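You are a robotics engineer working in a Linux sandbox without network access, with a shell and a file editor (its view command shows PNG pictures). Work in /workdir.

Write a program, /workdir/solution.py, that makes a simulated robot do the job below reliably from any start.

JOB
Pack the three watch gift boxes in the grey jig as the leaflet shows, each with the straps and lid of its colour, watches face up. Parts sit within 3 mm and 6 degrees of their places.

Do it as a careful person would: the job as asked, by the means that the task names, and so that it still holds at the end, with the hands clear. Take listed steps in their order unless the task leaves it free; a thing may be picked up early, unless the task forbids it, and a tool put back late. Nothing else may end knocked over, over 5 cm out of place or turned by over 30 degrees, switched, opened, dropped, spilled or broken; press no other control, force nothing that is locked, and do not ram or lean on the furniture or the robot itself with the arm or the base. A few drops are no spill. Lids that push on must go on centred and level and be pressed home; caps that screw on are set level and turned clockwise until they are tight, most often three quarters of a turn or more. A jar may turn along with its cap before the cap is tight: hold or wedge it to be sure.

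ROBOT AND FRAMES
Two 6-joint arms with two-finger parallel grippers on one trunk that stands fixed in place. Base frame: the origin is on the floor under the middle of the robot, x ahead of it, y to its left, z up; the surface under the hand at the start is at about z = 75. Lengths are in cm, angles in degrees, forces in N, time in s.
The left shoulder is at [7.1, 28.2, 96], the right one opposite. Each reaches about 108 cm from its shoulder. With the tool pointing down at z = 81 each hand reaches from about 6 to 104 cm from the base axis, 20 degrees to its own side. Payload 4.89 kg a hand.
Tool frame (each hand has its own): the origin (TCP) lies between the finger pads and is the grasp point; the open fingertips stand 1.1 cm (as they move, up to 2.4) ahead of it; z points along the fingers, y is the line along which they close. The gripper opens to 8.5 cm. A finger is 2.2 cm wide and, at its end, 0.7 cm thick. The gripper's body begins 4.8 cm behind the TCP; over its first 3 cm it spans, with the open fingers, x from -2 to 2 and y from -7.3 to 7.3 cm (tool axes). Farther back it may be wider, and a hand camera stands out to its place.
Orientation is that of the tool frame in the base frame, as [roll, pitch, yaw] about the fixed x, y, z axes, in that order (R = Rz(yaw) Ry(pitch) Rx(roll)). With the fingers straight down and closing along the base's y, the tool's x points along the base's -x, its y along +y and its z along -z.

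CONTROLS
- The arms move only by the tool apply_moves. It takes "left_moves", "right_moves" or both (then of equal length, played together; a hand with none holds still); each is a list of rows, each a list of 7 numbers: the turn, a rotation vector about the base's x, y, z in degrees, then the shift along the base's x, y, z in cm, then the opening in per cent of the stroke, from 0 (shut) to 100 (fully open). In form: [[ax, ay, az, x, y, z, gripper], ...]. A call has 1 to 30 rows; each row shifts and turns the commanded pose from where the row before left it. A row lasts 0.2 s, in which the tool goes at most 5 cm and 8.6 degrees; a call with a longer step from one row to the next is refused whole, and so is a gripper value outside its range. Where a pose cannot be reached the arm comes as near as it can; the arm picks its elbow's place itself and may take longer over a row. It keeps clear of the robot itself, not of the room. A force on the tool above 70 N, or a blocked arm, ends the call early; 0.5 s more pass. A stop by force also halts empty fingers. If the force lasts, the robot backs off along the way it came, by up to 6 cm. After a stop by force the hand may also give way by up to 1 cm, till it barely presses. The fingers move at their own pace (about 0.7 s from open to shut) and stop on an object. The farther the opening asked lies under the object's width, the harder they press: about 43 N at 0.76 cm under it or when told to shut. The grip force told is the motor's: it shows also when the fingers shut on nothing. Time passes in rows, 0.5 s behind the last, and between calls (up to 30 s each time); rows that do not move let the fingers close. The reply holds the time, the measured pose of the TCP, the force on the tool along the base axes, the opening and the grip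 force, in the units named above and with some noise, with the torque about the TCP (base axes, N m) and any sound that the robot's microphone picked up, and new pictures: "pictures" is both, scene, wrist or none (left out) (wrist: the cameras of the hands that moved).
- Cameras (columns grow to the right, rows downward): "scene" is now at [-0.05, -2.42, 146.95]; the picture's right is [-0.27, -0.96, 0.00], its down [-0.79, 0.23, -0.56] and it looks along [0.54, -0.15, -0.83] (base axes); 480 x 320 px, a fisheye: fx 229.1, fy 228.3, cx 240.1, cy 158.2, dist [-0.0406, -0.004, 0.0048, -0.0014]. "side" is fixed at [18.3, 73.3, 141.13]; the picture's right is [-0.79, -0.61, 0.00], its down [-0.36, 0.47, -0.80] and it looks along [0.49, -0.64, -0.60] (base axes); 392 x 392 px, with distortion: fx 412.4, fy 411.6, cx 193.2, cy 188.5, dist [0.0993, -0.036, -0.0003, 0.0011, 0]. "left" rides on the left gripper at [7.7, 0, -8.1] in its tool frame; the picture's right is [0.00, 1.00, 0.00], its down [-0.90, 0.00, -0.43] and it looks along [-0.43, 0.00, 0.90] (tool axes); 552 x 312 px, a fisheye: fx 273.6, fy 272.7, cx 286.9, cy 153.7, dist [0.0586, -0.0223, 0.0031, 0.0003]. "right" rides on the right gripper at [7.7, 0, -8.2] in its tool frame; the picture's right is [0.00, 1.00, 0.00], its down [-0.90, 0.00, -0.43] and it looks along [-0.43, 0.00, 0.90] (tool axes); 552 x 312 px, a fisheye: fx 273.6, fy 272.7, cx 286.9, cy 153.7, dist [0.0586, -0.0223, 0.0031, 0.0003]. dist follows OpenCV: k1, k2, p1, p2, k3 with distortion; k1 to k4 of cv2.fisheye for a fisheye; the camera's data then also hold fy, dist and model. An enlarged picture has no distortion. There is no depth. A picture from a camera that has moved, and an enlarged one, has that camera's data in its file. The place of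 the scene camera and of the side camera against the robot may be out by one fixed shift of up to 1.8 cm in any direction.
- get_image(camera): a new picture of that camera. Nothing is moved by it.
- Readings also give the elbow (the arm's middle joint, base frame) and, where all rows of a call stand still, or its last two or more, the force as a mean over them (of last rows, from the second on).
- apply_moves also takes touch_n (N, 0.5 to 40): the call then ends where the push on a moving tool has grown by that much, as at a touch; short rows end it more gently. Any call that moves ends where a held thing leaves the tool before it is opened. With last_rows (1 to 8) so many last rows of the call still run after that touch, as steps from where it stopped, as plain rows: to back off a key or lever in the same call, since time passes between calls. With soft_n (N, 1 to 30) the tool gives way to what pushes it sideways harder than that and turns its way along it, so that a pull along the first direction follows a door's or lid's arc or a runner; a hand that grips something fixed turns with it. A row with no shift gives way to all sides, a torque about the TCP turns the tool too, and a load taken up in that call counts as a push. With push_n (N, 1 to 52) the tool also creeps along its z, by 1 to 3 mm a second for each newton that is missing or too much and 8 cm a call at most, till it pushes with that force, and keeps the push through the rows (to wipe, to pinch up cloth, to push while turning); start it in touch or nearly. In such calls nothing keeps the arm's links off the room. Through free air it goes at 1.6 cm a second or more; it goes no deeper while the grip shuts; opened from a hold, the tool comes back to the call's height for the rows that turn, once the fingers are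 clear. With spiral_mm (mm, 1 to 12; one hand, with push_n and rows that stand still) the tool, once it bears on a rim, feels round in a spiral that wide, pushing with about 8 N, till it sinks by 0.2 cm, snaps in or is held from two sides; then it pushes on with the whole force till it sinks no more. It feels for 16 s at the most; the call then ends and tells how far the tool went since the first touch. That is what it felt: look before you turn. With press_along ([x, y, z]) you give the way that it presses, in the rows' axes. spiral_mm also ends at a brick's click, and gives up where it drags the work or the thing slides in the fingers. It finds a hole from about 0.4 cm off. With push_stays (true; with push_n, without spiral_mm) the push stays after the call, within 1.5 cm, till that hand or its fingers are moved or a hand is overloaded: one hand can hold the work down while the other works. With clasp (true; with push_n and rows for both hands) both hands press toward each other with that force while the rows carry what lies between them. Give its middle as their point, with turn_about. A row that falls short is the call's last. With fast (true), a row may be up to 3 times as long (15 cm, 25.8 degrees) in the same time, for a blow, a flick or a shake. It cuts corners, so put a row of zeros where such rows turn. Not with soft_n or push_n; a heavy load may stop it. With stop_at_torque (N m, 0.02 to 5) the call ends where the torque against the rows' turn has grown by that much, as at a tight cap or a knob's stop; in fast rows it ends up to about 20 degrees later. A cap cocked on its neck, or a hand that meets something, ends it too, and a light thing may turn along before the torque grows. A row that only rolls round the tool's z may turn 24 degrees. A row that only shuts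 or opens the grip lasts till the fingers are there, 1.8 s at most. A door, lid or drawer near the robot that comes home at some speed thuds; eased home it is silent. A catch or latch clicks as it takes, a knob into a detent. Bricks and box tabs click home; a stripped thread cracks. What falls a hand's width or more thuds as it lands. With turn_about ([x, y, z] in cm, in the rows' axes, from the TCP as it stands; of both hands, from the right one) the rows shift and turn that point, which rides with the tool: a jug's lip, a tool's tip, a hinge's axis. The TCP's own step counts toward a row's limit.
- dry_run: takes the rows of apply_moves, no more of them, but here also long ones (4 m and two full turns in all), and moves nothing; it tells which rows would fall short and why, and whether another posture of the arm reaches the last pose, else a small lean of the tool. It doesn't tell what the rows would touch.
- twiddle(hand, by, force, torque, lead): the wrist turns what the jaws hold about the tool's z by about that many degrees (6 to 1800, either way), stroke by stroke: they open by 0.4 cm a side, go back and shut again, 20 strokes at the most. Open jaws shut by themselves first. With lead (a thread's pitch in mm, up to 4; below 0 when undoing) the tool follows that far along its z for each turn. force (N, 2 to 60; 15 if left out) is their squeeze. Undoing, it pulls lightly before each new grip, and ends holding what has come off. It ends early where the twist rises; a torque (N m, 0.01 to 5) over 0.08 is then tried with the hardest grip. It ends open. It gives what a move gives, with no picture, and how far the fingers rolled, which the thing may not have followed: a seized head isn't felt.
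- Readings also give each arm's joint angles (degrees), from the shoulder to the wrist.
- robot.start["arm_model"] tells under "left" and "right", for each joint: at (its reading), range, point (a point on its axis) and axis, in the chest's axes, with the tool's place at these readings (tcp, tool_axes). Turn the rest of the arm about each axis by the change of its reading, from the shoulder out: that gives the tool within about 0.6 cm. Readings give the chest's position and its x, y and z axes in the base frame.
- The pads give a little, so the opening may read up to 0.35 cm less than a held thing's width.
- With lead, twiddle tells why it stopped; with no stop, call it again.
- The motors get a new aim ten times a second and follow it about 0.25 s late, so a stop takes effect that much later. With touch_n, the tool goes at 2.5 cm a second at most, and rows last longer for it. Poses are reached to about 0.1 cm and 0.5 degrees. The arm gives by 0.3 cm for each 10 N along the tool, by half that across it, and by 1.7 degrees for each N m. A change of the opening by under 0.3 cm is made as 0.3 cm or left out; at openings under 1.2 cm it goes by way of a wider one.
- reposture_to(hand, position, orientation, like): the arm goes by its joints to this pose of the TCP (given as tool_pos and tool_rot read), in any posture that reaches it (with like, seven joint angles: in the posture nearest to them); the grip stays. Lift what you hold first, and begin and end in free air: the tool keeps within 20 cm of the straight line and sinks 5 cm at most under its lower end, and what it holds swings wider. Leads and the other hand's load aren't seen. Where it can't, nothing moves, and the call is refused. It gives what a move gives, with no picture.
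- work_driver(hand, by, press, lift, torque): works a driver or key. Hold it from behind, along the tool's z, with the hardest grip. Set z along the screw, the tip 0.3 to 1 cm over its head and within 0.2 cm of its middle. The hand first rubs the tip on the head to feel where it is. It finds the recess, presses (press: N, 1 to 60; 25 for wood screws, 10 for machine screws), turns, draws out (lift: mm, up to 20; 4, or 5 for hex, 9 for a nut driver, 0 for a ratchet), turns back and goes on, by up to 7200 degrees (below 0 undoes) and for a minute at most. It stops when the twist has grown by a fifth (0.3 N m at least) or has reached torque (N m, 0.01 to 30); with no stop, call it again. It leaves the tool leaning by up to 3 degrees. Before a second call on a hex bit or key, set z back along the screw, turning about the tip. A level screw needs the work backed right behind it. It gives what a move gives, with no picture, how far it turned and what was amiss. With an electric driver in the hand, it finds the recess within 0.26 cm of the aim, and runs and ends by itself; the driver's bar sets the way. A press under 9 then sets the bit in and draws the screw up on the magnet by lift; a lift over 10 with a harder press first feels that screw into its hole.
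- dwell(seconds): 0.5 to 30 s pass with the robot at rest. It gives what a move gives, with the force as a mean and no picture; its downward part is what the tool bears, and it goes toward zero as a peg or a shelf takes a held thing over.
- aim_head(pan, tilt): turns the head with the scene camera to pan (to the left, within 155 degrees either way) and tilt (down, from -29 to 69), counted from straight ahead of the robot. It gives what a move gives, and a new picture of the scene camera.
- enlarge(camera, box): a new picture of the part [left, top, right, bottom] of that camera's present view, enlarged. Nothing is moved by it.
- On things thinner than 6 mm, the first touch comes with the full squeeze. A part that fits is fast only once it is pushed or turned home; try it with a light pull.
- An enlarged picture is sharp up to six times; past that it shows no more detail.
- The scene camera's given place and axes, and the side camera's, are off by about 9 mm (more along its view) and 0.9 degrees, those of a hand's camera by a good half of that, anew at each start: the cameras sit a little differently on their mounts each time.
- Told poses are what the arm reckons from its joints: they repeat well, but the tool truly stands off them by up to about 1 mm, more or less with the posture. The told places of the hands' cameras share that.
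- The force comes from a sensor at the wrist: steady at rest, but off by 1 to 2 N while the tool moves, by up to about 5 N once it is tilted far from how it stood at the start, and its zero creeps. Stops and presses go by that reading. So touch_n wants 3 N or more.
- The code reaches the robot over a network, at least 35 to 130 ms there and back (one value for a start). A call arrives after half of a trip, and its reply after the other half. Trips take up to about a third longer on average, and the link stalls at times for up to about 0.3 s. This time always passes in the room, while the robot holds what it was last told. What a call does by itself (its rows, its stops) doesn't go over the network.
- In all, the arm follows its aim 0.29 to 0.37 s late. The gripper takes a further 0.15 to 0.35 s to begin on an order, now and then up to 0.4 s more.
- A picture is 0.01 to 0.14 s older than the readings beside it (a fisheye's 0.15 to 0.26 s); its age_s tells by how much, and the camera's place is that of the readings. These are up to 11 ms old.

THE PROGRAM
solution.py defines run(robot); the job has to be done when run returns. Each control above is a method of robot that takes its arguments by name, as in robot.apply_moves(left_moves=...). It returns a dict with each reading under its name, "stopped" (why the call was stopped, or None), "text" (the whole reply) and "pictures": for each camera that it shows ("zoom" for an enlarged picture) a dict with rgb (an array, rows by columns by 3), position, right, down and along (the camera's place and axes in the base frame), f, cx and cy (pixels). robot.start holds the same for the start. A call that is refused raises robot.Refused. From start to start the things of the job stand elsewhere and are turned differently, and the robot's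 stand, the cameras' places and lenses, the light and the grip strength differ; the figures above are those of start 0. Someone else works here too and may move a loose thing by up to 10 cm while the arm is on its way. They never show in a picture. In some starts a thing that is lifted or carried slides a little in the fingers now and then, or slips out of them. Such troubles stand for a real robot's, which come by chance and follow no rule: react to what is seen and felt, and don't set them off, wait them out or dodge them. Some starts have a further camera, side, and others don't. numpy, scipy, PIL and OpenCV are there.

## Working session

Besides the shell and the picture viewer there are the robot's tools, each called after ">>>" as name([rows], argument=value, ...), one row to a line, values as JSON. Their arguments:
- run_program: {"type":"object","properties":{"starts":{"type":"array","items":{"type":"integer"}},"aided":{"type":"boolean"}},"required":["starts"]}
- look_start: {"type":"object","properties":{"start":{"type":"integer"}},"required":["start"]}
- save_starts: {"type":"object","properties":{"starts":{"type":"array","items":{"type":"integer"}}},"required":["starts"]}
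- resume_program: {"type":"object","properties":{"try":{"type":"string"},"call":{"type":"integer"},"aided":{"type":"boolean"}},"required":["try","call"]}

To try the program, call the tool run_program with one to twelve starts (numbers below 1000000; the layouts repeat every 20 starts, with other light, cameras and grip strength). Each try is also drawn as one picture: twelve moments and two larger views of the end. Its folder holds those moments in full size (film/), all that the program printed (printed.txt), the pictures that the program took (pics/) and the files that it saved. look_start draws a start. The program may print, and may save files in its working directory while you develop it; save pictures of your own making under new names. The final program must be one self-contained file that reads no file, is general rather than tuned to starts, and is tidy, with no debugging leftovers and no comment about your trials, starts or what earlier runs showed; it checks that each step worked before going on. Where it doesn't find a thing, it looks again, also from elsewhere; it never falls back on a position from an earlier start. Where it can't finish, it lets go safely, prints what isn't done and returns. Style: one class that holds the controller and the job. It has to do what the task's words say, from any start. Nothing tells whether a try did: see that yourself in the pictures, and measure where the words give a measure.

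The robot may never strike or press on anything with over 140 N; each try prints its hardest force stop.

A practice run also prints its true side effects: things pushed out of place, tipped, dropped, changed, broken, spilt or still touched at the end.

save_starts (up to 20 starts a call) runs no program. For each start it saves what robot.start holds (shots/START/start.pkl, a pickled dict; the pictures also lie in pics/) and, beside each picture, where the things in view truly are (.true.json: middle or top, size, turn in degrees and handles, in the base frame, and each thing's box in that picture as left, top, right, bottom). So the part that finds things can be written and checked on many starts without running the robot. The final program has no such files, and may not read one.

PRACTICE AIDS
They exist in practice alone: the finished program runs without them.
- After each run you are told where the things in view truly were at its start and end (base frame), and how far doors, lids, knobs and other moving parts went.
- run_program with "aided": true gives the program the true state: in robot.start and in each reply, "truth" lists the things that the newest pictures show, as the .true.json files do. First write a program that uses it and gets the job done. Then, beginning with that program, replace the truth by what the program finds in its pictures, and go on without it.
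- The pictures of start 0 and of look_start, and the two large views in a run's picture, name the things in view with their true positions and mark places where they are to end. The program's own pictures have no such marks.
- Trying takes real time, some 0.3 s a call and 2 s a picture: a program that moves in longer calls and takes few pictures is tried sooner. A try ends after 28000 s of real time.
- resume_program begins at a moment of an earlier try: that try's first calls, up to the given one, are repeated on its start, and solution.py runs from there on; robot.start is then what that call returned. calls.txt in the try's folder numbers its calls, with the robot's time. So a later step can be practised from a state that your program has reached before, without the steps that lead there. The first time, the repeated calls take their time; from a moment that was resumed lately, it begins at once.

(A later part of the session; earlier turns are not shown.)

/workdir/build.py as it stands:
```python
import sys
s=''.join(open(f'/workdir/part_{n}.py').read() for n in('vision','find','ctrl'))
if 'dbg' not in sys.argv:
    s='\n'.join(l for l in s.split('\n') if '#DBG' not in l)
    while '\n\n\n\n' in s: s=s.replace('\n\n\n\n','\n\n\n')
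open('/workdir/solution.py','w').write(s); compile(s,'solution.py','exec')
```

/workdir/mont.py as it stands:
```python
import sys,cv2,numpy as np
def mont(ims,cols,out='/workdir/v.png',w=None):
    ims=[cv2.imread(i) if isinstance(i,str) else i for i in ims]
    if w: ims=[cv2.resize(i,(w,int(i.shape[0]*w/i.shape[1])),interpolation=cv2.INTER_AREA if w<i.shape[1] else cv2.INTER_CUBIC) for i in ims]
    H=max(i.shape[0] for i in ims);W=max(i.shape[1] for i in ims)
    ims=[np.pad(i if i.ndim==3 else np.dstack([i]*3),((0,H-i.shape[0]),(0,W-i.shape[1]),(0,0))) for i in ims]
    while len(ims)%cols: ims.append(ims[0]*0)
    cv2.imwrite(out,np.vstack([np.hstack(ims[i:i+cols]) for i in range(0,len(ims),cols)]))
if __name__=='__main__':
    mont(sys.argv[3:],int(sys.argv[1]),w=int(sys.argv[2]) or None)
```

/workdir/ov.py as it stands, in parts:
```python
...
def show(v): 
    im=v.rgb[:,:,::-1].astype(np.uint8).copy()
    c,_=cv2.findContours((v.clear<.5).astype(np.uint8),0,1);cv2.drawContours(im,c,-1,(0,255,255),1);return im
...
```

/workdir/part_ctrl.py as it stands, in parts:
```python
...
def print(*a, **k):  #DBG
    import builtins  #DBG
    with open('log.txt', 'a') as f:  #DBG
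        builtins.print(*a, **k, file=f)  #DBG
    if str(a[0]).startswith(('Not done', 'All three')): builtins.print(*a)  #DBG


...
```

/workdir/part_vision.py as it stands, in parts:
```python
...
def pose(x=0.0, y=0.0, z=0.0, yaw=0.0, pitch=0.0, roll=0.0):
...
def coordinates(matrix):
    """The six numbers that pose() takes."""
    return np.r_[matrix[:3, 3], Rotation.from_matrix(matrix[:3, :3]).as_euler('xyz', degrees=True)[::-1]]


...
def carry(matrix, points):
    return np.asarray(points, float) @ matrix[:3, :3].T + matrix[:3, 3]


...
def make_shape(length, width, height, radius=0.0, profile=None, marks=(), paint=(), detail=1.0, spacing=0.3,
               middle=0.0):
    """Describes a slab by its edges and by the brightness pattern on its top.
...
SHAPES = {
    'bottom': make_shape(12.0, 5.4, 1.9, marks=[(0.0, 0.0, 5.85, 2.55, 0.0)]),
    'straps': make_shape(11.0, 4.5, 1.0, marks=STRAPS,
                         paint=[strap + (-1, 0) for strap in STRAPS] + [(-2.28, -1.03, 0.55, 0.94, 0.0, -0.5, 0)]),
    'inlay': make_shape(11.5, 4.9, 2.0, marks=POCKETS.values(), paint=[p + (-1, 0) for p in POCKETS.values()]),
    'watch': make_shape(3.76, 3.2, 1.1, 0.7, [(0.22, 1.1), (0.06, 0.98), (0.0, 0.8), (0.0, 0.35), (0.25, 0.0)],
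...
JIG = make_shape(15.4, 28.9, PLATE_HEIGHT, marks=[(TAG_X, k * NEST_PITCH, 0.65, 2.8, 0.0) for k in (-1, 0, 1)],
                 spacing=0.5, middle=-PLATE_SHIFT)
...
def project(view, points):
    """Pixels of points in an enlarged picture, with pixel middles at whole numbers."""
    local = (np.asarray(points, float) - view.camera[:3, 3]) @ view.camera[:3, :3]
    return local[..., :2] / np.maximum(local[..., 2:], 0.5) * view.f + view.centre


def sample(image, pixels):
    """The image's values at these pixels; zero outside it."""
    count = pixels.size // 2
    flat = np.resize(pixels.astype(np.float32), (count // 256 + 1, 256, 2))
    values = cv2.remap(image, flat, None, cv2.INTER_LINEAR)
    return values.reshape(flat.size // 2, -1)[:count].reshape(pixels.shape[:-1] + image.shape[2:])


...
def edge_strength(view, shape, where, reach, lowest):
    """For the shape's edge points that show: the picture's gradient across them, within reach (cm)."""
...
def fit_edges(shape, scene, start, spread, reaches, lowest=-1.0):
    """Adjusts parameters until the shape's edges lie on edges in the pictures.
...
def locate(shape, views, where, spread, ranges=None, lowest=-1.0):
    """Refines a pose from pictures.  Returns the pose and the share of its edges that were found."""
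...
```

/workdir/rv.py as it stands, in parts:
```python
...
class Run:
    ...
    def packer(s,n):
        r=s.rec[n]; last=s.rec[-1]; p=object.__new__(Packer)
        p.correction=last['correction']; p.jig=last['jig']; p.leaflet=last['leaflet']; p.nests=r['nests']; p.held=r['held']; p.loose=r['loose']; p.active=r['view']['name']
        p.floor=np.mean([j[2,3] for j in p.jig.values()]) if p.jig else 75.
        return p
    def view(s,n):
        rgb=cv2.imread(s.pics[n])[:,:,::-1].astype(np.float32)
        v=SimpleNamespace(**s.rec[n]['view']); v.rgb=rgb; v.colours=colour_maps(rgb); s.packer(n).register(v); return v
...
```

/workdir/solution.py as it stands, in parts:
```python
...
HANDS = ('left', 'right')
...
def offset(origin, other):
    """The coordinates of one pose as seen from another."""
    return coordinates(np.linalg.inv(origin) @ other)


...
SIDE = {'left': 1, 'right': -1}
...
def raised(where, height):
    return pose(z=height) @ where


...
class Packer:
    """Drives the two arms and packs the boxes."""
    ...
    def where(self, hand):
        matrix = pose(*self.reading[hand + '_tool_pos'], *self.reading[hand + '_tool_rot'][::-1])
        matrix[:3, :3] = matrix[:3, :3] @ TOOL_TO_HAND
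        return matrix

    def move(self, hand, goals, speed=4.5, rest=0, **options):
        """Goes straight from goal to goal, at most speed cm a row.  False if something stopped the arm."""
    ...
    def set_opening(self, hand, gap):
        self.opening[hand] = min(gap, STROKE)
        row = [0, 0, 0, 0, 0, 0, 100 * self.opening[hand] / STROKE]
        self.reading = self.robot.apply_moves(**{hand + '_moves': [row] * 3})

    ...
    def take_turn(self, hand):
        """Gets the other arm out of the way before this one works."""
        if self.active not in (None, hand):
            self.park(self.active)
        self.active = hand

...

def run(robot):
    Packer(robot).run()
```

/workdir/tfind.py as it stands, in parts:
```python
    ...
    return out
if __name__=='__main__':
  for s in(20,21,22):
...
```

View /workdir/v.png

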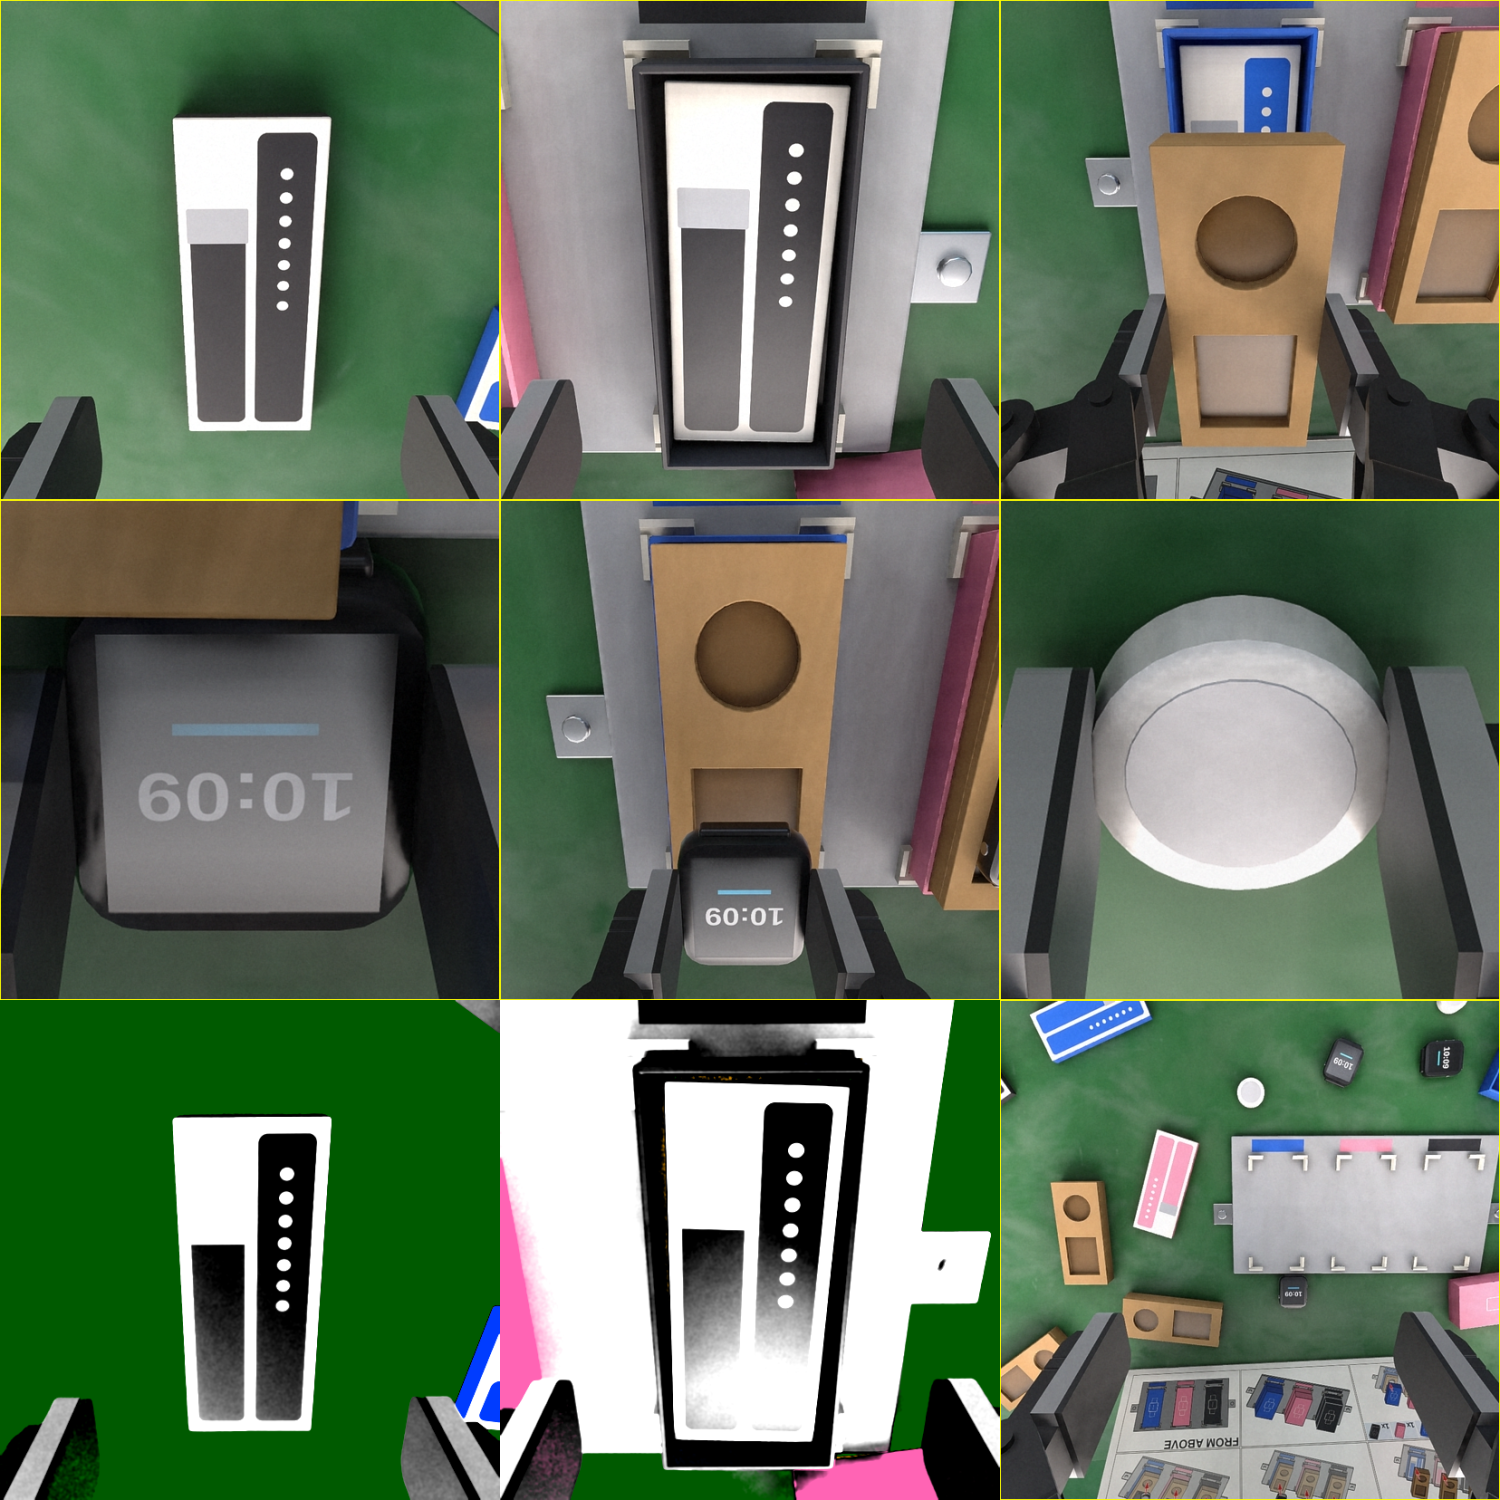

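```bash
cd /workdir && cat >> rv.py <<'E'
def rect(v,T,z,hx,hy,s=0.01,grid=.5):
    # top view in the part's frame: x up, y left
    X,Y=np.meshgrid(np.arange(hx,-hx,-s),np.arange(hy,-hy,-s),indexing='ij')
    im=sample(v.rgb,project(v,carry(T,np.stack([X,Y,X*0+z],-1))))[:,:,::-1]
    im=(255*(im/255)**.6).astype(np.uint8).copy()
    if grid:
        for x in np.arange(-np.floor(hx),hx,grid):
            r=int(round((hx-x)/s)); im[min(r,len(im)-1),::5]=(0,0,255); cv2.putText(im,'%g'%x,(0,r),0,.4,(0,255,255))
        for y in np.arange(-np.floor(hy),hy,grid):
            k=int(round((hy-y)/s)); im[::5,min(k,im.shape[1]-1)]=(0,0,255); cv2.putText(im,'%g'%y,(k,10),0,.4,(0,255,255))
    return im
E
python3 - <<'E'
from rv import *
R=Run('009')
ims=[]
for n,T in ((92,pose(46.68,2.05,74.88,92.53)),(98,pose(46.94,-8.06,74.88,-21.12))):
  for k in (n-1,n,n+1):
    v=R.view(k); ims.append(rect(v,T,1.15,2.8,2.5))
mont(ims,3)
for t in R.rec[92]['truth']: print(t)
E
```

```text
{'name': 'black box bottom', 'centre': [62.5, 4.5, 76.5], 'size': [5.4, 12.0, 1.9], 'yaw': -90.0, 'tilt': 0, 'foot_top_z': [75.6, 77.5]}
{'name': 'black strap pack', 'centre': [62.5, 4.5, 76.3], 'size': [4.5, 11.0, 1.0], 'yaw': -92.0, 'tilt': 0, 'foot_top_z': [75.8, 76.8]}
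{'name': 'brown box inlay', 'centre': [62.5, -5.1, 77.8], 'size': [4.9, 11.5, 2.0], 'yaw': -90.0, 'tilt': 0, 'foot_top_z': [76.8, 78.8]}
{'name': 'finished smartwatch', 'centre': [46.6, 2.1, 75.6], 'size': [3.3, 4.2, 1.1], 'yaw': 3.0, 'tilt': 0, 'foot_top_z': [75.0, 76.1]}
{'name': 'round white charger', 'centre': [49.7, -17.4, 75.5], 'size': [2.8, 2.8, 1.0], 'yaw': -25.0, 'tilt': 0, 'foot_top_z': [75.0, 76.0]}
{'name': 'black box lid', 'centre': [79.1, 32.1, 76.2], 'size': [5.4, 12.0, 2.4], 'yaw': -92.0, 'tilt': 0, 'foot_top_z': [75.0, 77.4]}
{'name': 'pink box bottom', 'centre': [62.5, -5.0, 76.5], 'size': [5.4, 12.0, 1.9], 'yaw': 90.0, 'tilt': 0, 'foot_top_z': [75.6, 77.5]}
{'name': 'pink strap pack', 'centre': [62.6, -5.1, 76.3], 'size': [4.5, 11.0, 1.0], 'yaw': -90.0, 'tilt': 0, 'foot_top_z': [75.8, 76.8]}
{'name': 'brown box inlay', 'centre': [62.5, 4.5, 77.8], 'size': [4.9, 11.5, 2.0], 'yaw': -90.0, 'tilt': 0, 'foot_top_z': [76.8, 78.8]}
{'name': 'finished smartwatch', 'centre': [71.7, -12.4, 75.6], 'size': [3.3, 4.2, 1.1], 'yaw': -90.0, 'tilt': 0, 'foot_top_z': [75.0, 76.1]}
{'name': 'round white charger', 'centre': [40.9, 2.5, 75.5], 'size': [2.8, 2.8, 1.0], 'yaw': -136.0, 'tilt': 0, 'foot_top_z': [75.0, 76.0]}
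{'name': 'pink box lid', 'centre': [72.3, 12.5, 76.2], 'size': [5.4, 12.0, 2.4], 'yaw': -171.0, 'tilt': 0, 'foot_top_z': [75.0, 77.4]}
{'name': 'blue box bottom', 'centre': [62.6, -14.5, 76.5], 'size': [5.4, 12.0, 1.9], 'yaw': 90.0, 'tilt': 0, 'foot_top_z': [75.6, 77.5]}
{'name': 'blue strap pack', 'centre': [62.6, -14.5, 76.3], 'size': [4.5, 11.0, 1.0], 'yaw': -90.0, 'tilt': 0, 'foot_top_z': [75.8, 76.8]}
{'name': 'brown box inlay', 'centre': [62.6, -14.5, 77.8], 'size': [4.9, 11.5, 2.0], 'yaw': -90.0, 'tilt': 0, 'foot_top_z': [76.8, 78.8]}
{'name': 'finished smartwatch', 'centre': [46.9, -8.0, 75.6], 'size': [3.3, 4.2, 1.1], 'yaw': -111.0, 'tilt': 0, 'foot_top_z': [75.0, 76.1]}
```

View /workdir/v.png

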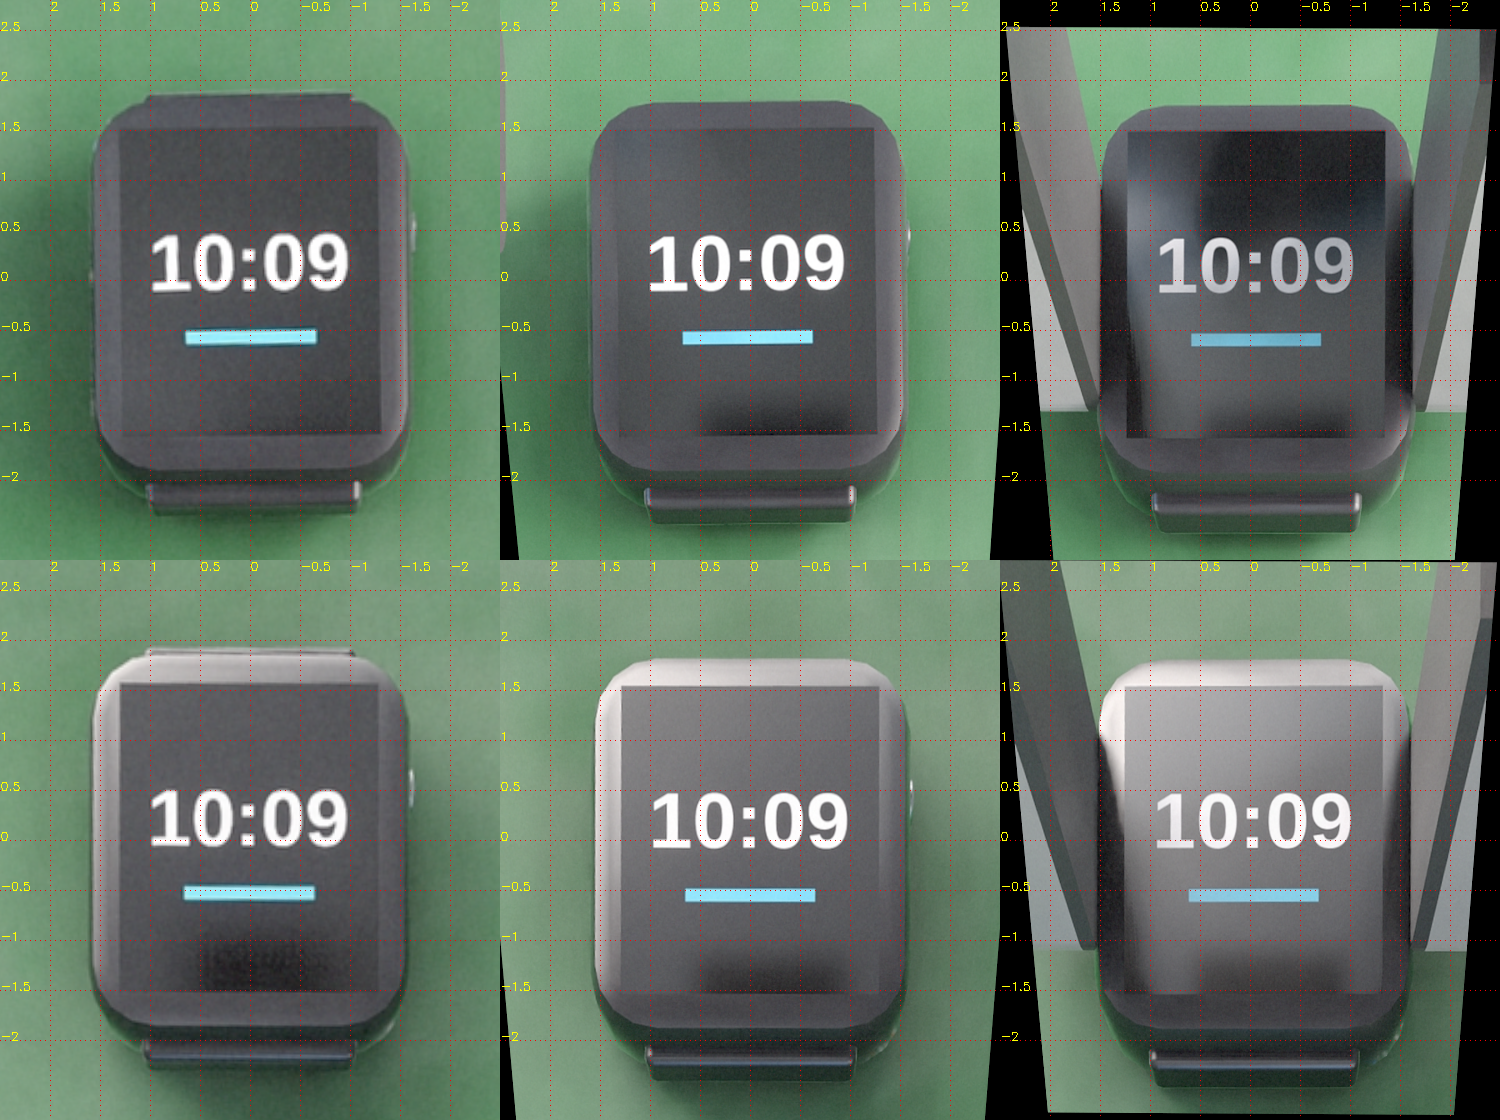

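```bash
cd /workdir && python3 - <<'E'
from rv import *
R=Run('009')
ims=[]
for n,T in ((111,pose(41.01,2.38,74.88,0)),):
  for k in (n-1,n,n+1):
    v=R.view(k); ims.append(rect(v,T,1.0,2.5,2.5))
p=R.packer(100); T=p.jig['right']@p.nests[1].packed['inlay']
v=R.view(79)
ims.append(rect(v,T@pose(-3),2.0,3.2,3.2,.0128)); ims.append(rect(v,T@pose(2.4),2.0,3.6,3.2,.0144))
v=R.view(102); ims.append(rect(v,T@pose(2.4),2.0,3.6,3.2,.0144))
mont(ims,3)
E
```

```text
(no output)
```

View /workdir/v.png

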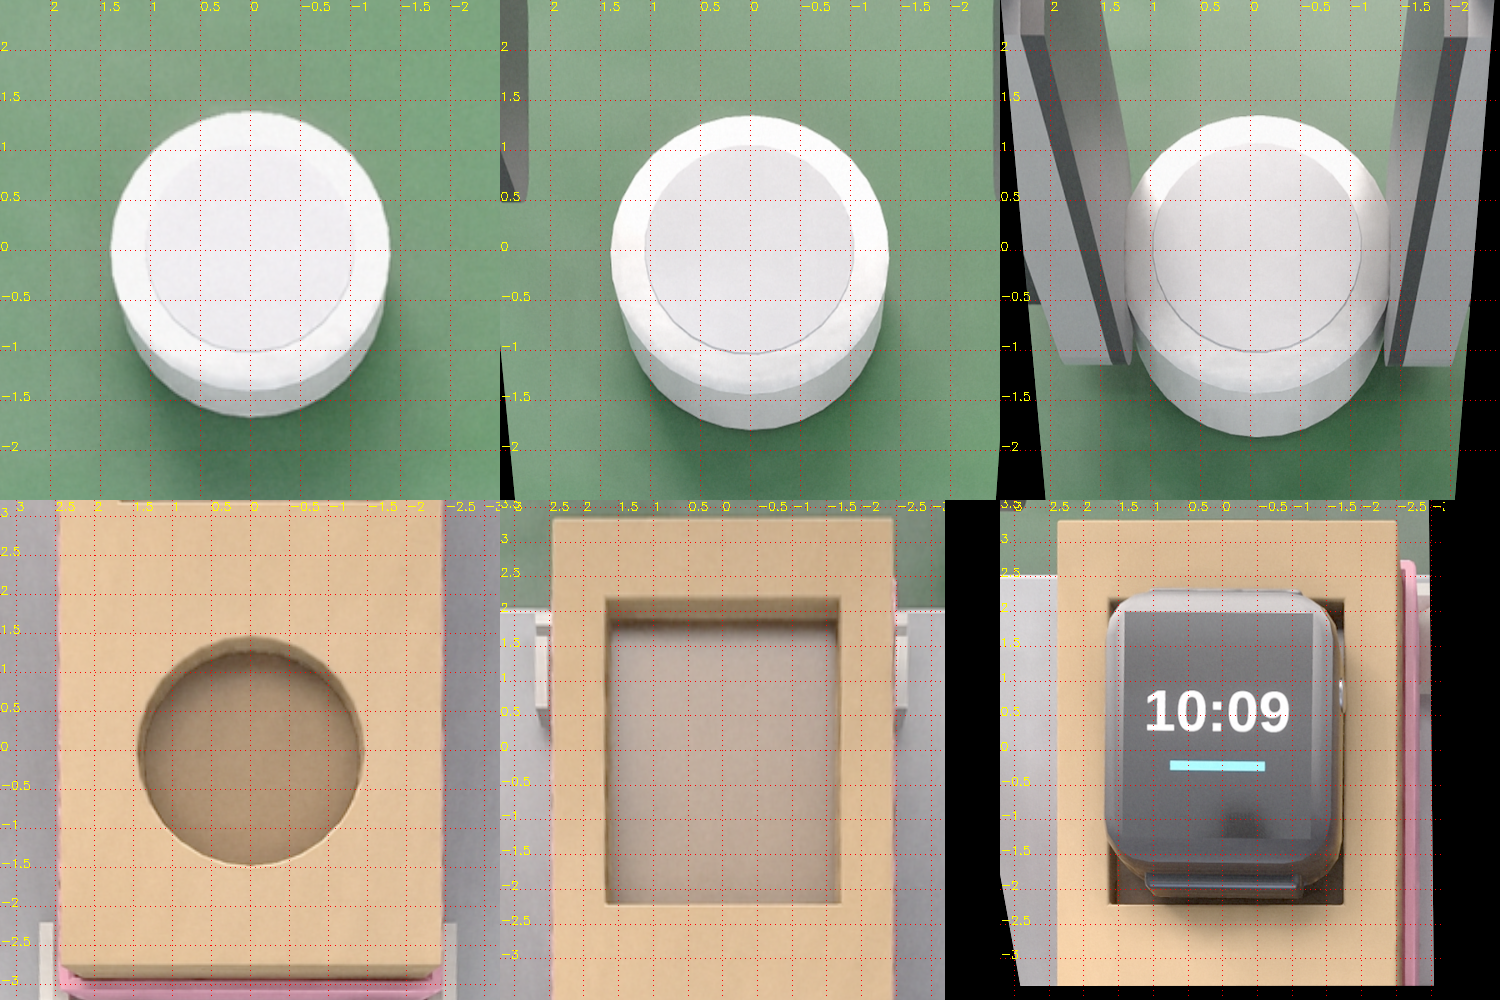

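```bash
cd /workdir
python3 - <<'E'
s=''.join(open(f'/workdir/part_{n}.py').read() for n in('vision','find','ctrl'))
s=s[:s.index('def run(robot):')]+'''
def run(robot):
    p=Packer(robot); rng=np.random.default_rng(0)
    for hand in HANDS:
        p.take_turn(hand)
        for k in range(6):
            goal=pose(62+rng.uniform(-3,3),rng.uniform(-12,12),84,[0,0,0,0,150*SIDE[hand]*-1,60][k])
            p.move(hand,[raised(goal,5)@pose(3,rng.uniform(-20,20))])
            p.move(hand,[raised(goal,4)@pose(3)],rest=2)
            out=[offset(raised(goal,4)@pose(3),p.where(hand))]
            p.move(hand,[raised(goal,2.5),raised(goal,1.5)],speed=1.5); out.append(offset(raised(goal,1.5),p.where(hand)))
            if k%2:
                p.set_opening(hand,8.5); out.append(offset(raised(goal,1.5),p.where(hand)))
            for z in (1.2,0.9,0):
                p.move(hand,[raised(goal,z)],speed=0.15,touch_n=4); out.append(offset(raised(goal,z),p.where(hand)))
            print(hand,k,p.reading['t']); print(np.round(out,2))
'''
open('/workdir/solution.py','w').write(s)
E
```

```text
(no output)
```

>>> run_program(starts=[1], aided=true)

```text
start 1: the program ran to its end; ended at 157 s after 79 calls; force stops 0; side effects: none; picture: runs/010_start1/film.png
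truly, at the start (base frame, cm): black box bottom middle [45.1, 31.8, 75.9], turned -89.0 degrees; black strap pack middle [57.0, -42.3, 75.5], turned -150.0 degrees; brown box inlay middle [69.3, -20.6, 76.0], turned 124.0 degrees; finished smartwatch middle [59.9, 23.2, 75.6], turned -140.0 degrees; round white charger middle [42.5, 7.4, 75.5], turned -159.0 degrees; black box lid middle [81.1, 37.8, 76.2], turned -78.0 degrees; pink box bottom middle [49.7, 45.6, 75.9], turned -85.0 degrees; pink strap pack middle [44.8, -23.4, 75.5], turned -89.0 degrees; brown box inlay middle [65.9, -30.3, 76.0], turned -91.0 degrees; finished smartwatch middle [41.6, -14.3, 75.6], turned -41.0 degrees; round white charger middle [48.4, 6.5, 75.5], turned 102.0 degrees; pink box lid middle [73.8, 17.0, 76.2], turned -173.0 degrees; blue box bottom middle [48.0, 20.2, 75.9], turned -97.0 degrees; blue strap pack middle [46.1, -31.5, 75.5], turned -84.0 degrees; brown box inlay middle [78.8, -41.0, 76.0], turned 141.0 degrees; finished smartwatch middle [47.9, -4.3, 75.6], turned 171.0 degrees
truly, at the end (base frame, cm): black box bottom middle [45.1, 31.8, 75.9], turned -89.0 degrees; black strap pack middle [57.0, -42.3, 75.5], turned -150.0 degrees; brown box inlay middle [69.3, -20.6, 76.0], turned 124.0 degrees; finished smartwatch middle [59.9, 23.2, 75.6], turned -140.0 degrees; round white charger middle [42.5, 7.4, 75.5], turned -159.0 degrees; black box lid middle [81.1, 37.8, 76.2], turned -78.0 degrees; pink box bottom middle [49.7, 45.6, 75.9], turned -85.0 degrees; pink strap pack middle [44.8, -23.4, 75.5], turned -89.0 degrees; brown box inlay middle [65.9, -30.3, 76.0], turned -91.0 degrees; finished smartwatch middle [41.6, -14.3, 75.6], turned -41.0 degrees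; round white charger middle [48.4, 6.5, 75.5], turned 102.0 degrees; pink box lid middle [73.8, 17.0, 76.2], turned -173.0 degrees; blue box bottom middle [48.0, 20.2, 75.9], turned -97.0 degrees; blue strap pack middle [46.1, -31.5, 75.5], turned -84.0 degrees; brown box inlay middle [78.8, -41.0, 76.0], turned 141.0 degrees; finished smartwatch middle [47.9, -4.3, 75.6], turned 171.0 degrees
```

```bash
cd /workdir; cat runs/010*/log.txt | tr -d '[]' | sed 's/  */ /g'; python3 build.py dbg
```

```text
left 0 12.5
 0.05 0.06 0.01 -0. 0.1 -0. 
 -0.05 -0.03 0.01 0. -0.4 0. 
 0.07 -0.01 0. -0. 0.1 0. 
 -0.02 -0.03 0.01 -0. 0.1 0. 
 -0.05 -0.02 0.01 -0. 0.1 0. 
left 1 25.8
 0. 0. -0.04 -0. -0.4 0.2 
 0.05 -0.02 0.05 0. 0.1 -0.3 
 0.05 -0.01 0.03 0. 0.1 -0.3 
 -0.04 -0.02 0.01 0. 0.1 0.2 
 -0.05 -0.03 0.03 0. 0.1 0.2 
 0.03 -0.01 0.05 0. 0.1 -0.3 
left 2 35.4
-0.01 -0.05 0. 0. 0.2 -0.2 
 0. 0.05 0.05 0. 0.1 -0.3 
 -0.01 0.02 -0.03 0. -0.3 0.3 
 0. -0.1 -0.01 -0. 0.2 0.2 
 0.01 0.11 -0.04 0. 0.2 -0.3 
left 3 48.3
-0.05 0.01 -0.02 0.1 -0.2 0.1 
 0.01 -0. -0.02 0.1 0.3 0.1 
 0.02 0.01 -0.01 0.1 0.3 0.1 
 -0. 0.02 0.02 0.1 -0.3 -0.4 
 0.03 0.01 0.03 -0.3 0.2 -0.1 
 0.01 0.01 -0.01 0.1 -0.1 0.3 
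left 4 61.8
-0.02 -0.01 -0.02 -0.2 -0.1 0.1 
 0.01 0.01 0.03 -0.1 -0.1 0.1 
 0.02 0.03 -0.07 0.2 0.1 -0.2 
 -0.05 -0.09 0.04 0.2 0.1 -0.2 
 0.02 -0.03 0.01 -0.2 -0.1 -0. 
left 5 78.1
-0.01 -0.01 -0.04 0.1 0.3 0.3 
 -0.01 0.06 0. 0.2 0. -0.2 
 -0.02 0.06 0.02 0.2 0. -0.2 
 0.05 -0.02 -0.03 -0.2 -0.3 0. 
 -0.05 -0.02 0.02 -0.1 0.3 0.1 
 0. 0.06 0. -0.1 0.2 0.1 
right 0 93.8
-0.02 -0.02 0. 0. 0. -0. 
 0.04 -0.01 0.02 0. 0. -0. 
 0.06 -0.02 0.01 0. 0. -0. 
 -0.07 0.07 -0.01 0. 0. -0. 
 0.01 -0.02 0. 0. 0. -0. 
right 1 105.8
 0.02 0.01 0.03 0. 0. -0. 
 0.01 0.06 0.03 0. 0. -0. 
 0.02 0.06 0.04 0. 0. -0. 
 0.02 -0.03 -0.06 0. 0. -0. 
 -0.1 -0.02 0.03 0. 0. -0. 
 0.01 -0.02 0.08 0. 0. -0. 
right 2 117.2
 0.02 0.02 0.01 -0. -0.1 0.3 
 -0.07 0.01 -0.01 -0. -0.1 -0.3 
 0.08 0.01 0. 0. 0.4 0.3 
 -0.03 -0.08 0.01 0. 0. -0.2 
 -0.03 0.02 0.02 -0. 0. 0.3 
right 3 129.1
 0.01 -0.01 0. 0. -0.2 -0.1 
 0. 0.03 0.02 -0. 0.3 -0.1 
 0.02 0.01 -0.02 -0. 0.3 -0.1 
 0. -0.01 0.03 0. -0.2 -0.1 
 0. 0.02 -0.06 0. 0.2 0.3 
 0. 0.02 0.06 -0. 0.1 -0.2 
right 4 143.1
 0.04 0. 0.03 -0. -0.1 -0. 
 -0.05 0.02 -0.03 -0. -0.1 -0. 
 0.01 -0.04 -0.01 -0. -0.1 -0. 
 0.01 -0.02 0.01 -0. 0.3 -0.3 
 0.02 -0.04 0.01 -0. -0.1 -0. 
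right 5 156.9
 0.01 0.09 -0.07 0. 0. 0.2 
 0.02 -0.07 0.03 0. 0. 0.2 
 0.02 -0.06 0.02 0. 0. 0.2 
 -0.03 0.04 0.01 0. 0.1 -0.5 
 0.03 -0.04 -0.04 0. 0. 0.2 
 -0.03 0.03 0.01 0. 0. 0.2 
```

```bash
cd /workdir
python3 - <<'E'
from rv import *
R=Run('009')
ims=[];P=np.array([35,-24,76.])
for n in list(range(1,13))+list(range(122,166)):
    v=R.view(n); u=project(v,P)
    if (u>0).all() and (u<552).all() and len(ims)<6: ims.append(show(v)); print(n,u)
mont(ims,3,w=400)
E
```

```text
7 [533.09 155.25]
12 [208.99 157.99]
133 [157.19 121.93]
142 [441.91 124.13]
151 [463.96 234.18]
152 [241.17  69.02]
```

View /workdir/v.png

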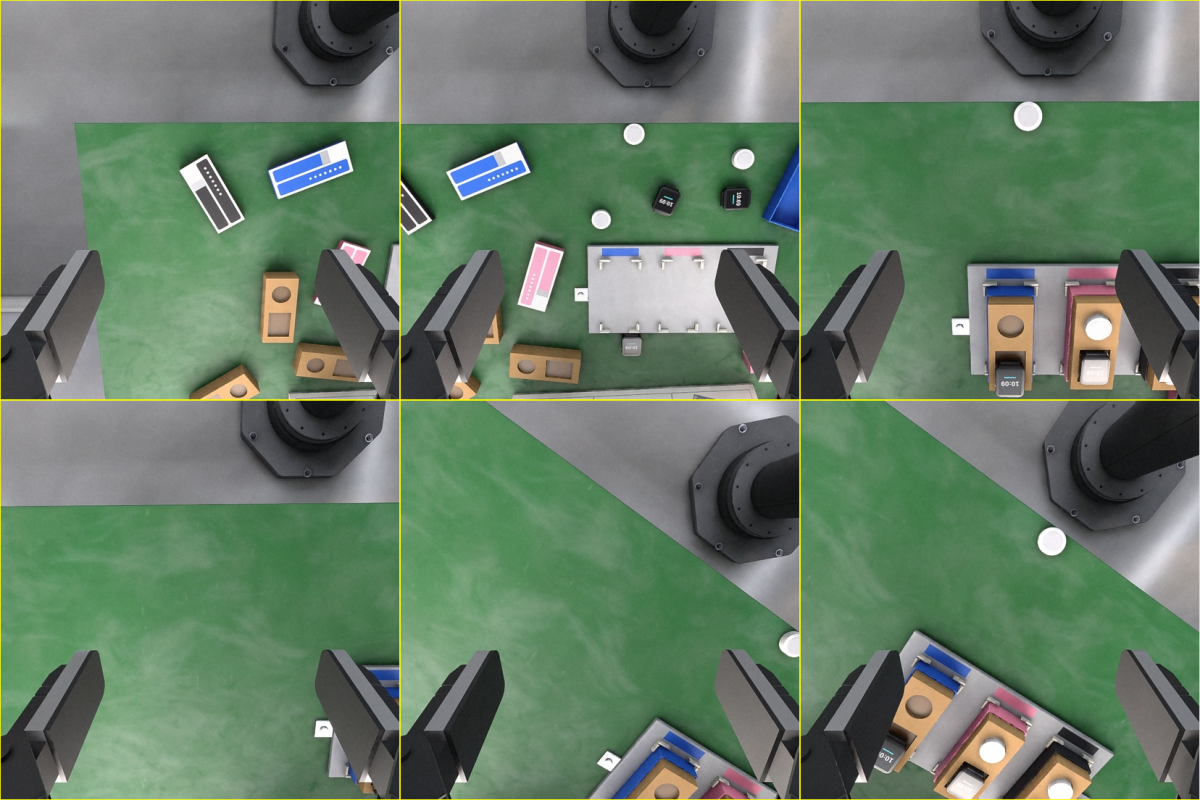

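```bash
cd /workdir && cat > jigfit.py <<'E'
from rv import *
def groups(shape):
    P,T=shape.points,shape.tangents; n=np.c_[T[:,1],-T[:,0]]
    tag=(np.abs(P[:,0]+7.51)<.7)&(np.abs(P[:,1])<13)&(P[:,2]>.3)
    g={}
    for nm,m in (('tag',tag),('top',~tag&(P[:,2]>.3)),('foot',P[:,2]<.3)):
        for d,k in (('+x',n[:,0]>.9),('-x',n[:,0]<-.9),('y',np.abs(n[:,1])>.9)): g[nm+d]=m&k
    return g,n
def resid(v,shape,T,mask):
    sub=SimpleNamespace(points=shape.points[mask],tangents=shape.tangents[mask],above=shape.above[mask],below=shape.below[mask])
    c=edge_strength(v,sub,T,.12,-1)
    if c is None or len(c.points)<6: return np.nan
    idx=[np.flatnonzero((sub.points==p).all(1))[0] for p in c.points]; t=sub.tangents[idx]; n=np.c_[t[:,1],-t[:,0],t[:,2]*0]
    k=((project(v,carry(T,c.points+.01*n))-c.pixels)*c.across).sum(1)/.01
    like=c.strength*np.exp(-.5*(c.places/(.1*c.scale))**2); b=like.argmax(1); r=c.places[np.arange(len(b)),b]/k
    ok=like.max(1)>.3
    return np.median(r[ok]) if ok.sum()>4 else np.nan
if __name__=='__main__':
  g,n=groups(JIG); print(list(g))
  for name in ('008','009'):
    R=Run(name); p=R.packer(30)
    for k in range(13,23):
        v=R.view(k); print(k,np.array([resid(v,JIG,p.jig[v.name],m) for m in g.values()]))
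  v=R.view(16); T=p.jig[v.name]
  mont([rect(v,T@pose(-6,-11),.6,3.5,4.5,.015),rect(v,T@pose(5,-11),.6,3.5,4.5,.015)],2)
E
python3 jigfit.py
```

```text
['tag+x', 'tag-x', 'tagy', 'top+x', 'top-x', 'topy', 'foot+x', 'foot-x', 'footy']
13 [ 0.02 -0.05 -0.02  0.03  0.06 -0.04   nan  0.03   nan]
14 [ 0.01 -0.03 -0.02  0.01  0.03 -0.     nan   nan   nan]
15 [ 0.   -0.03 -0.    0.02  0.03  0.02   nan   nan   nan]
16 [ 0.05 -0.06 -0.02 -0.01  0.01  0.01   nan   nan   nan]
17 [ 0.04 -0.07 -0.01 -0.01  0.01  0.     nan   nan   nan]
18 [ 0.03 -0.05 -0.01  0.03  0.06 -0.03   nan  0.04   nan]
19 [ 0.01 -0.03  0.02  0.01  0.03  0.02   nan   nan   nan]
20 [ 0.   -0.03 -0.01  0.03  0.03  0.02   nan   nan   nan]
21 [ 0.05 -0.06  0.   -0.01  0.01 -0.01   nan   nan   nan]
22 [ 0.05 -0.07 -0.01 -0.03  0.01 -0.01   nan   nan   nan]
13 [ 0.04 -0.07 -0.01  0.04  0.05 -0.03   nan  0.01   nan]
14 [ 0.01 -0.03 -0.03  0.01  0.03 -0.01   nan   nan   nan]
15 [ 0.01 -0.05 -0.01  0.01  0.03 -0.     nan   nan   nan]
16 [ 0.04 -0.05 -0.01 -0.01  0.03  0.01   nan   nan   nan]
17 [ 0.04 -0.07 -0.01 -0.01  0.02  0.01   nan   nan   nan]
18 [ 0.05 -0.07 -0.02  0.05  0.05 -0.02   nan  0.01   nan]
19 [-0.   -0.03 -0.04  0.01  0.03 -0.01   nan   nan   nan]
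20 [ 0.01 -0.04 -0.03  0.01  0.04 -0.01   nan   nan   nan]
21 [ 0.03 -0.04 -0.02 -0.02  0.04  0.01   nan   nan   nan]
22 [ 0.04 -0.06 -0.02 -0.02  0.03  0.01   nan   nan   nan]
```

View /workdir/v.png

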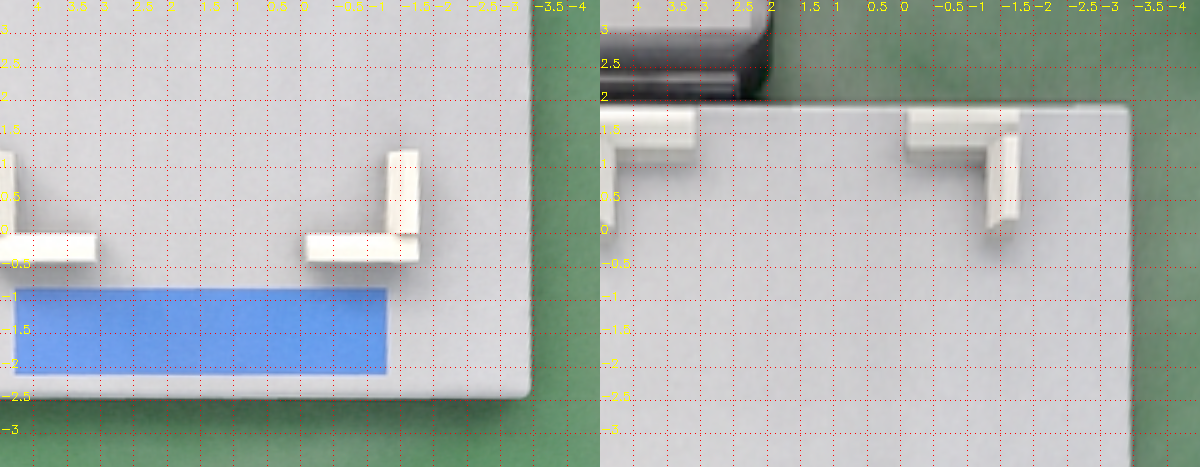

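```bash
cd /workdir && cat > jigfit2.py <<'E'
from jigfit import *
def mk(hw,near,far,tx,thx,tz,r=.1):
    s=make_shape(far+near,2*hw,.6,profile=[(r,.6),(.3*r,.6-.3*r),(0,.6-r),(0,0)],marks=[(tx,k*9.5,thx,2.8,0) for k in(-1,0,1)],spacing=.5,middle=(far-near)/2)
    tag=(np.abs(s.points[:,0]+7.5)<.75)&(np.abs(s.points[:,1])<13)&(s.points[:,2]>.3); s.points[tag,2]=tz
    return s
Rs={n:Run(n) for n in('008','009')}
V={(n,k):R.view(k) for n,R in Rs.items() for k in range(13,23)}
tests={('008','left'):[24,27,32,37],('008','right'):[42],('009','left'):[24,29,34],('009','right'):[51,56,62,71,76,81]}
grips={('008','left'):[28,33,38],('008','right'):[43],('009','left'):[25,30,35],('009','right'):[52,57,63,72,77,82]}
def evaluate(shape,verbose=True):
    g,_=groups(shape); res=[]
    for n,R in Rs.items():
        p=R.packer(30)
        for hand,ks in(('right',range(13,18)),('left',range(18,23))):
            views=[V[n,k] for k in ks]; jig=p.jig[hand].copy(); jig[2,3]+=.04
            def scene(x): return [(SimpleNamespace(**{**vars(v),'camera':v.told@pose(*x[:6])}),jig@pose(x[6],x[7],0,x[8])) for v in views]
            x,s=fit_edges(shape,scene,np.r_[coordinates(p.correction[hand]),0,0,0],np.ones(9),(.1,.08,.05,.04,.04))
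            res+=[[resid(v,shape,T,m) for m in g.values()] for v,T in scene(x)]
            zs=[];ys=[]
            for k in grips[n,hand]:
                h=R.rec[k+1]['held']
                v=R.view(k); v.camera=v.told@pose(*x[:6]); T,_=locate(SHAPES[h.kind],[v],v.hand@h.first_grip,(.3,.3,.3,2,0,0),(.3,.3,.3,0,0,0)); ys.append(offset(v.hand,T)[1])
                v=R.view(k-1); v.camera=v.told@pose(*x[:6]); T,_=locate(SHAPES[h.kind],[v],T,(.3,.3,.3,2,0,0),(.3,.3,.3,0,0,0)); zs.append(T[2,3]-75)
            print(n,hand,x[:6],round(s,3),coordinates(scene(x)[0][1])[:4],'z %.2f y %.2f'%(np.median(zs),np.median(ys)))
    res=np.array(res); print(list(g)); print(np.nanmean(res.reshape(4,5,-1),0))
import warnings; warnings.simplefilter('ignore')
if __name__=='__main__':
    evaluate(mk(14.45,8.45,6.95,-7.51,.65,.6,.001))
    evaluate(mk(14.48,8.51,6.99,-7.47,.64,.62))
E
python3 jigfit2.py
```

```text
008 right [-0.22 -0.22  0.67 -0.04 -0.34 -0.48] 0.819 [62.59 -0.02 75.04 -0.05] z -0.07 y 0.04
008 left [ 0.1   0.44  0.01 -0.33  0.6   0.08] 0.806 [62.6  -0.1  74.98 -0.01] z -0.10 y -0.14
009 right [-0.33  0.08  0.58  0.27 -0.15 -0.45] 0.802 [62.58 -5.06 74.98  0.06] z -0.10 y -0.07
009 left [-0.82  0.03 -0.44  0.13 -0.22 -0.21] 0.791 [62.57 -5.11 74.99  0.08] z -0.08 y -0.07
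['tag+x', 'tag-x', 'tagy', 'top+x', 'top-x', 'topy', 'foot+x', 'foot-x', 'footy']
[[ 0.02 -0.04 -0.01  0.03   nan -0.02   nan  0.04   nan]
 [ 0.   -0.03 -0.02  0.01  0.03 -0.01   nan   nan   nan]
 [ 0.   -0.03 -0.01  0.02  0.04 -0.     nan   nan   nan]
 [ 0.03 -0.04 -0.01 -0.02  0.03  0.01   nan  0.07   nan]
 [ 0.03 -0.05 -0.01 -0.02  0.03  0.01   nan   nan   nan]]
008 right [-0.22 -0.25  0.66 -0.05 -0.33 -0.52] 0.906 [62.58 -0.02 75.04 -0.04] z -0.07 y 0.04
008 left [ 0.1   0.4  -0.01 -0.33  0.6   0.03] 0.902 [62.59 -0.1  74.98 -0.02] z -0.09 y -0.13
009 right [-0.32  0.09  0.57  0.32 -0.18 -0.39] 0.9 [62.58 -5.06 74.98 -0.01] z -0.10 y -0.07
009 left [-0.82  0.08 -0.43  0.14 -0.22 -0.09] 0.892 [62.57 -5.11 74.99  0.05] z -0.08 y -0.08
['tag+x', 'tag-x', 'tagy', 'top+x', 'top-x', 'topy', 'foot+x', 'foot-x', 'footy']
[[-0.02  0.02 -0.01  0.02   nan -0.01   nan -0.01   nan]
 [-0.02  0.02 -0.01  0.01 -0.01 -0.     nan   nan   nan]
 [-0.03  0.01 -0.01  0.02 -0.    0.01   nan   nan   nan]
 [-0.01  0.02 -0.01 -0.01 -0.02  0.01   nan   nan   nan]
 [-0.01  0.01 -0.01 -0.01 -0.02  0.01   nan   nan   nan]]
```

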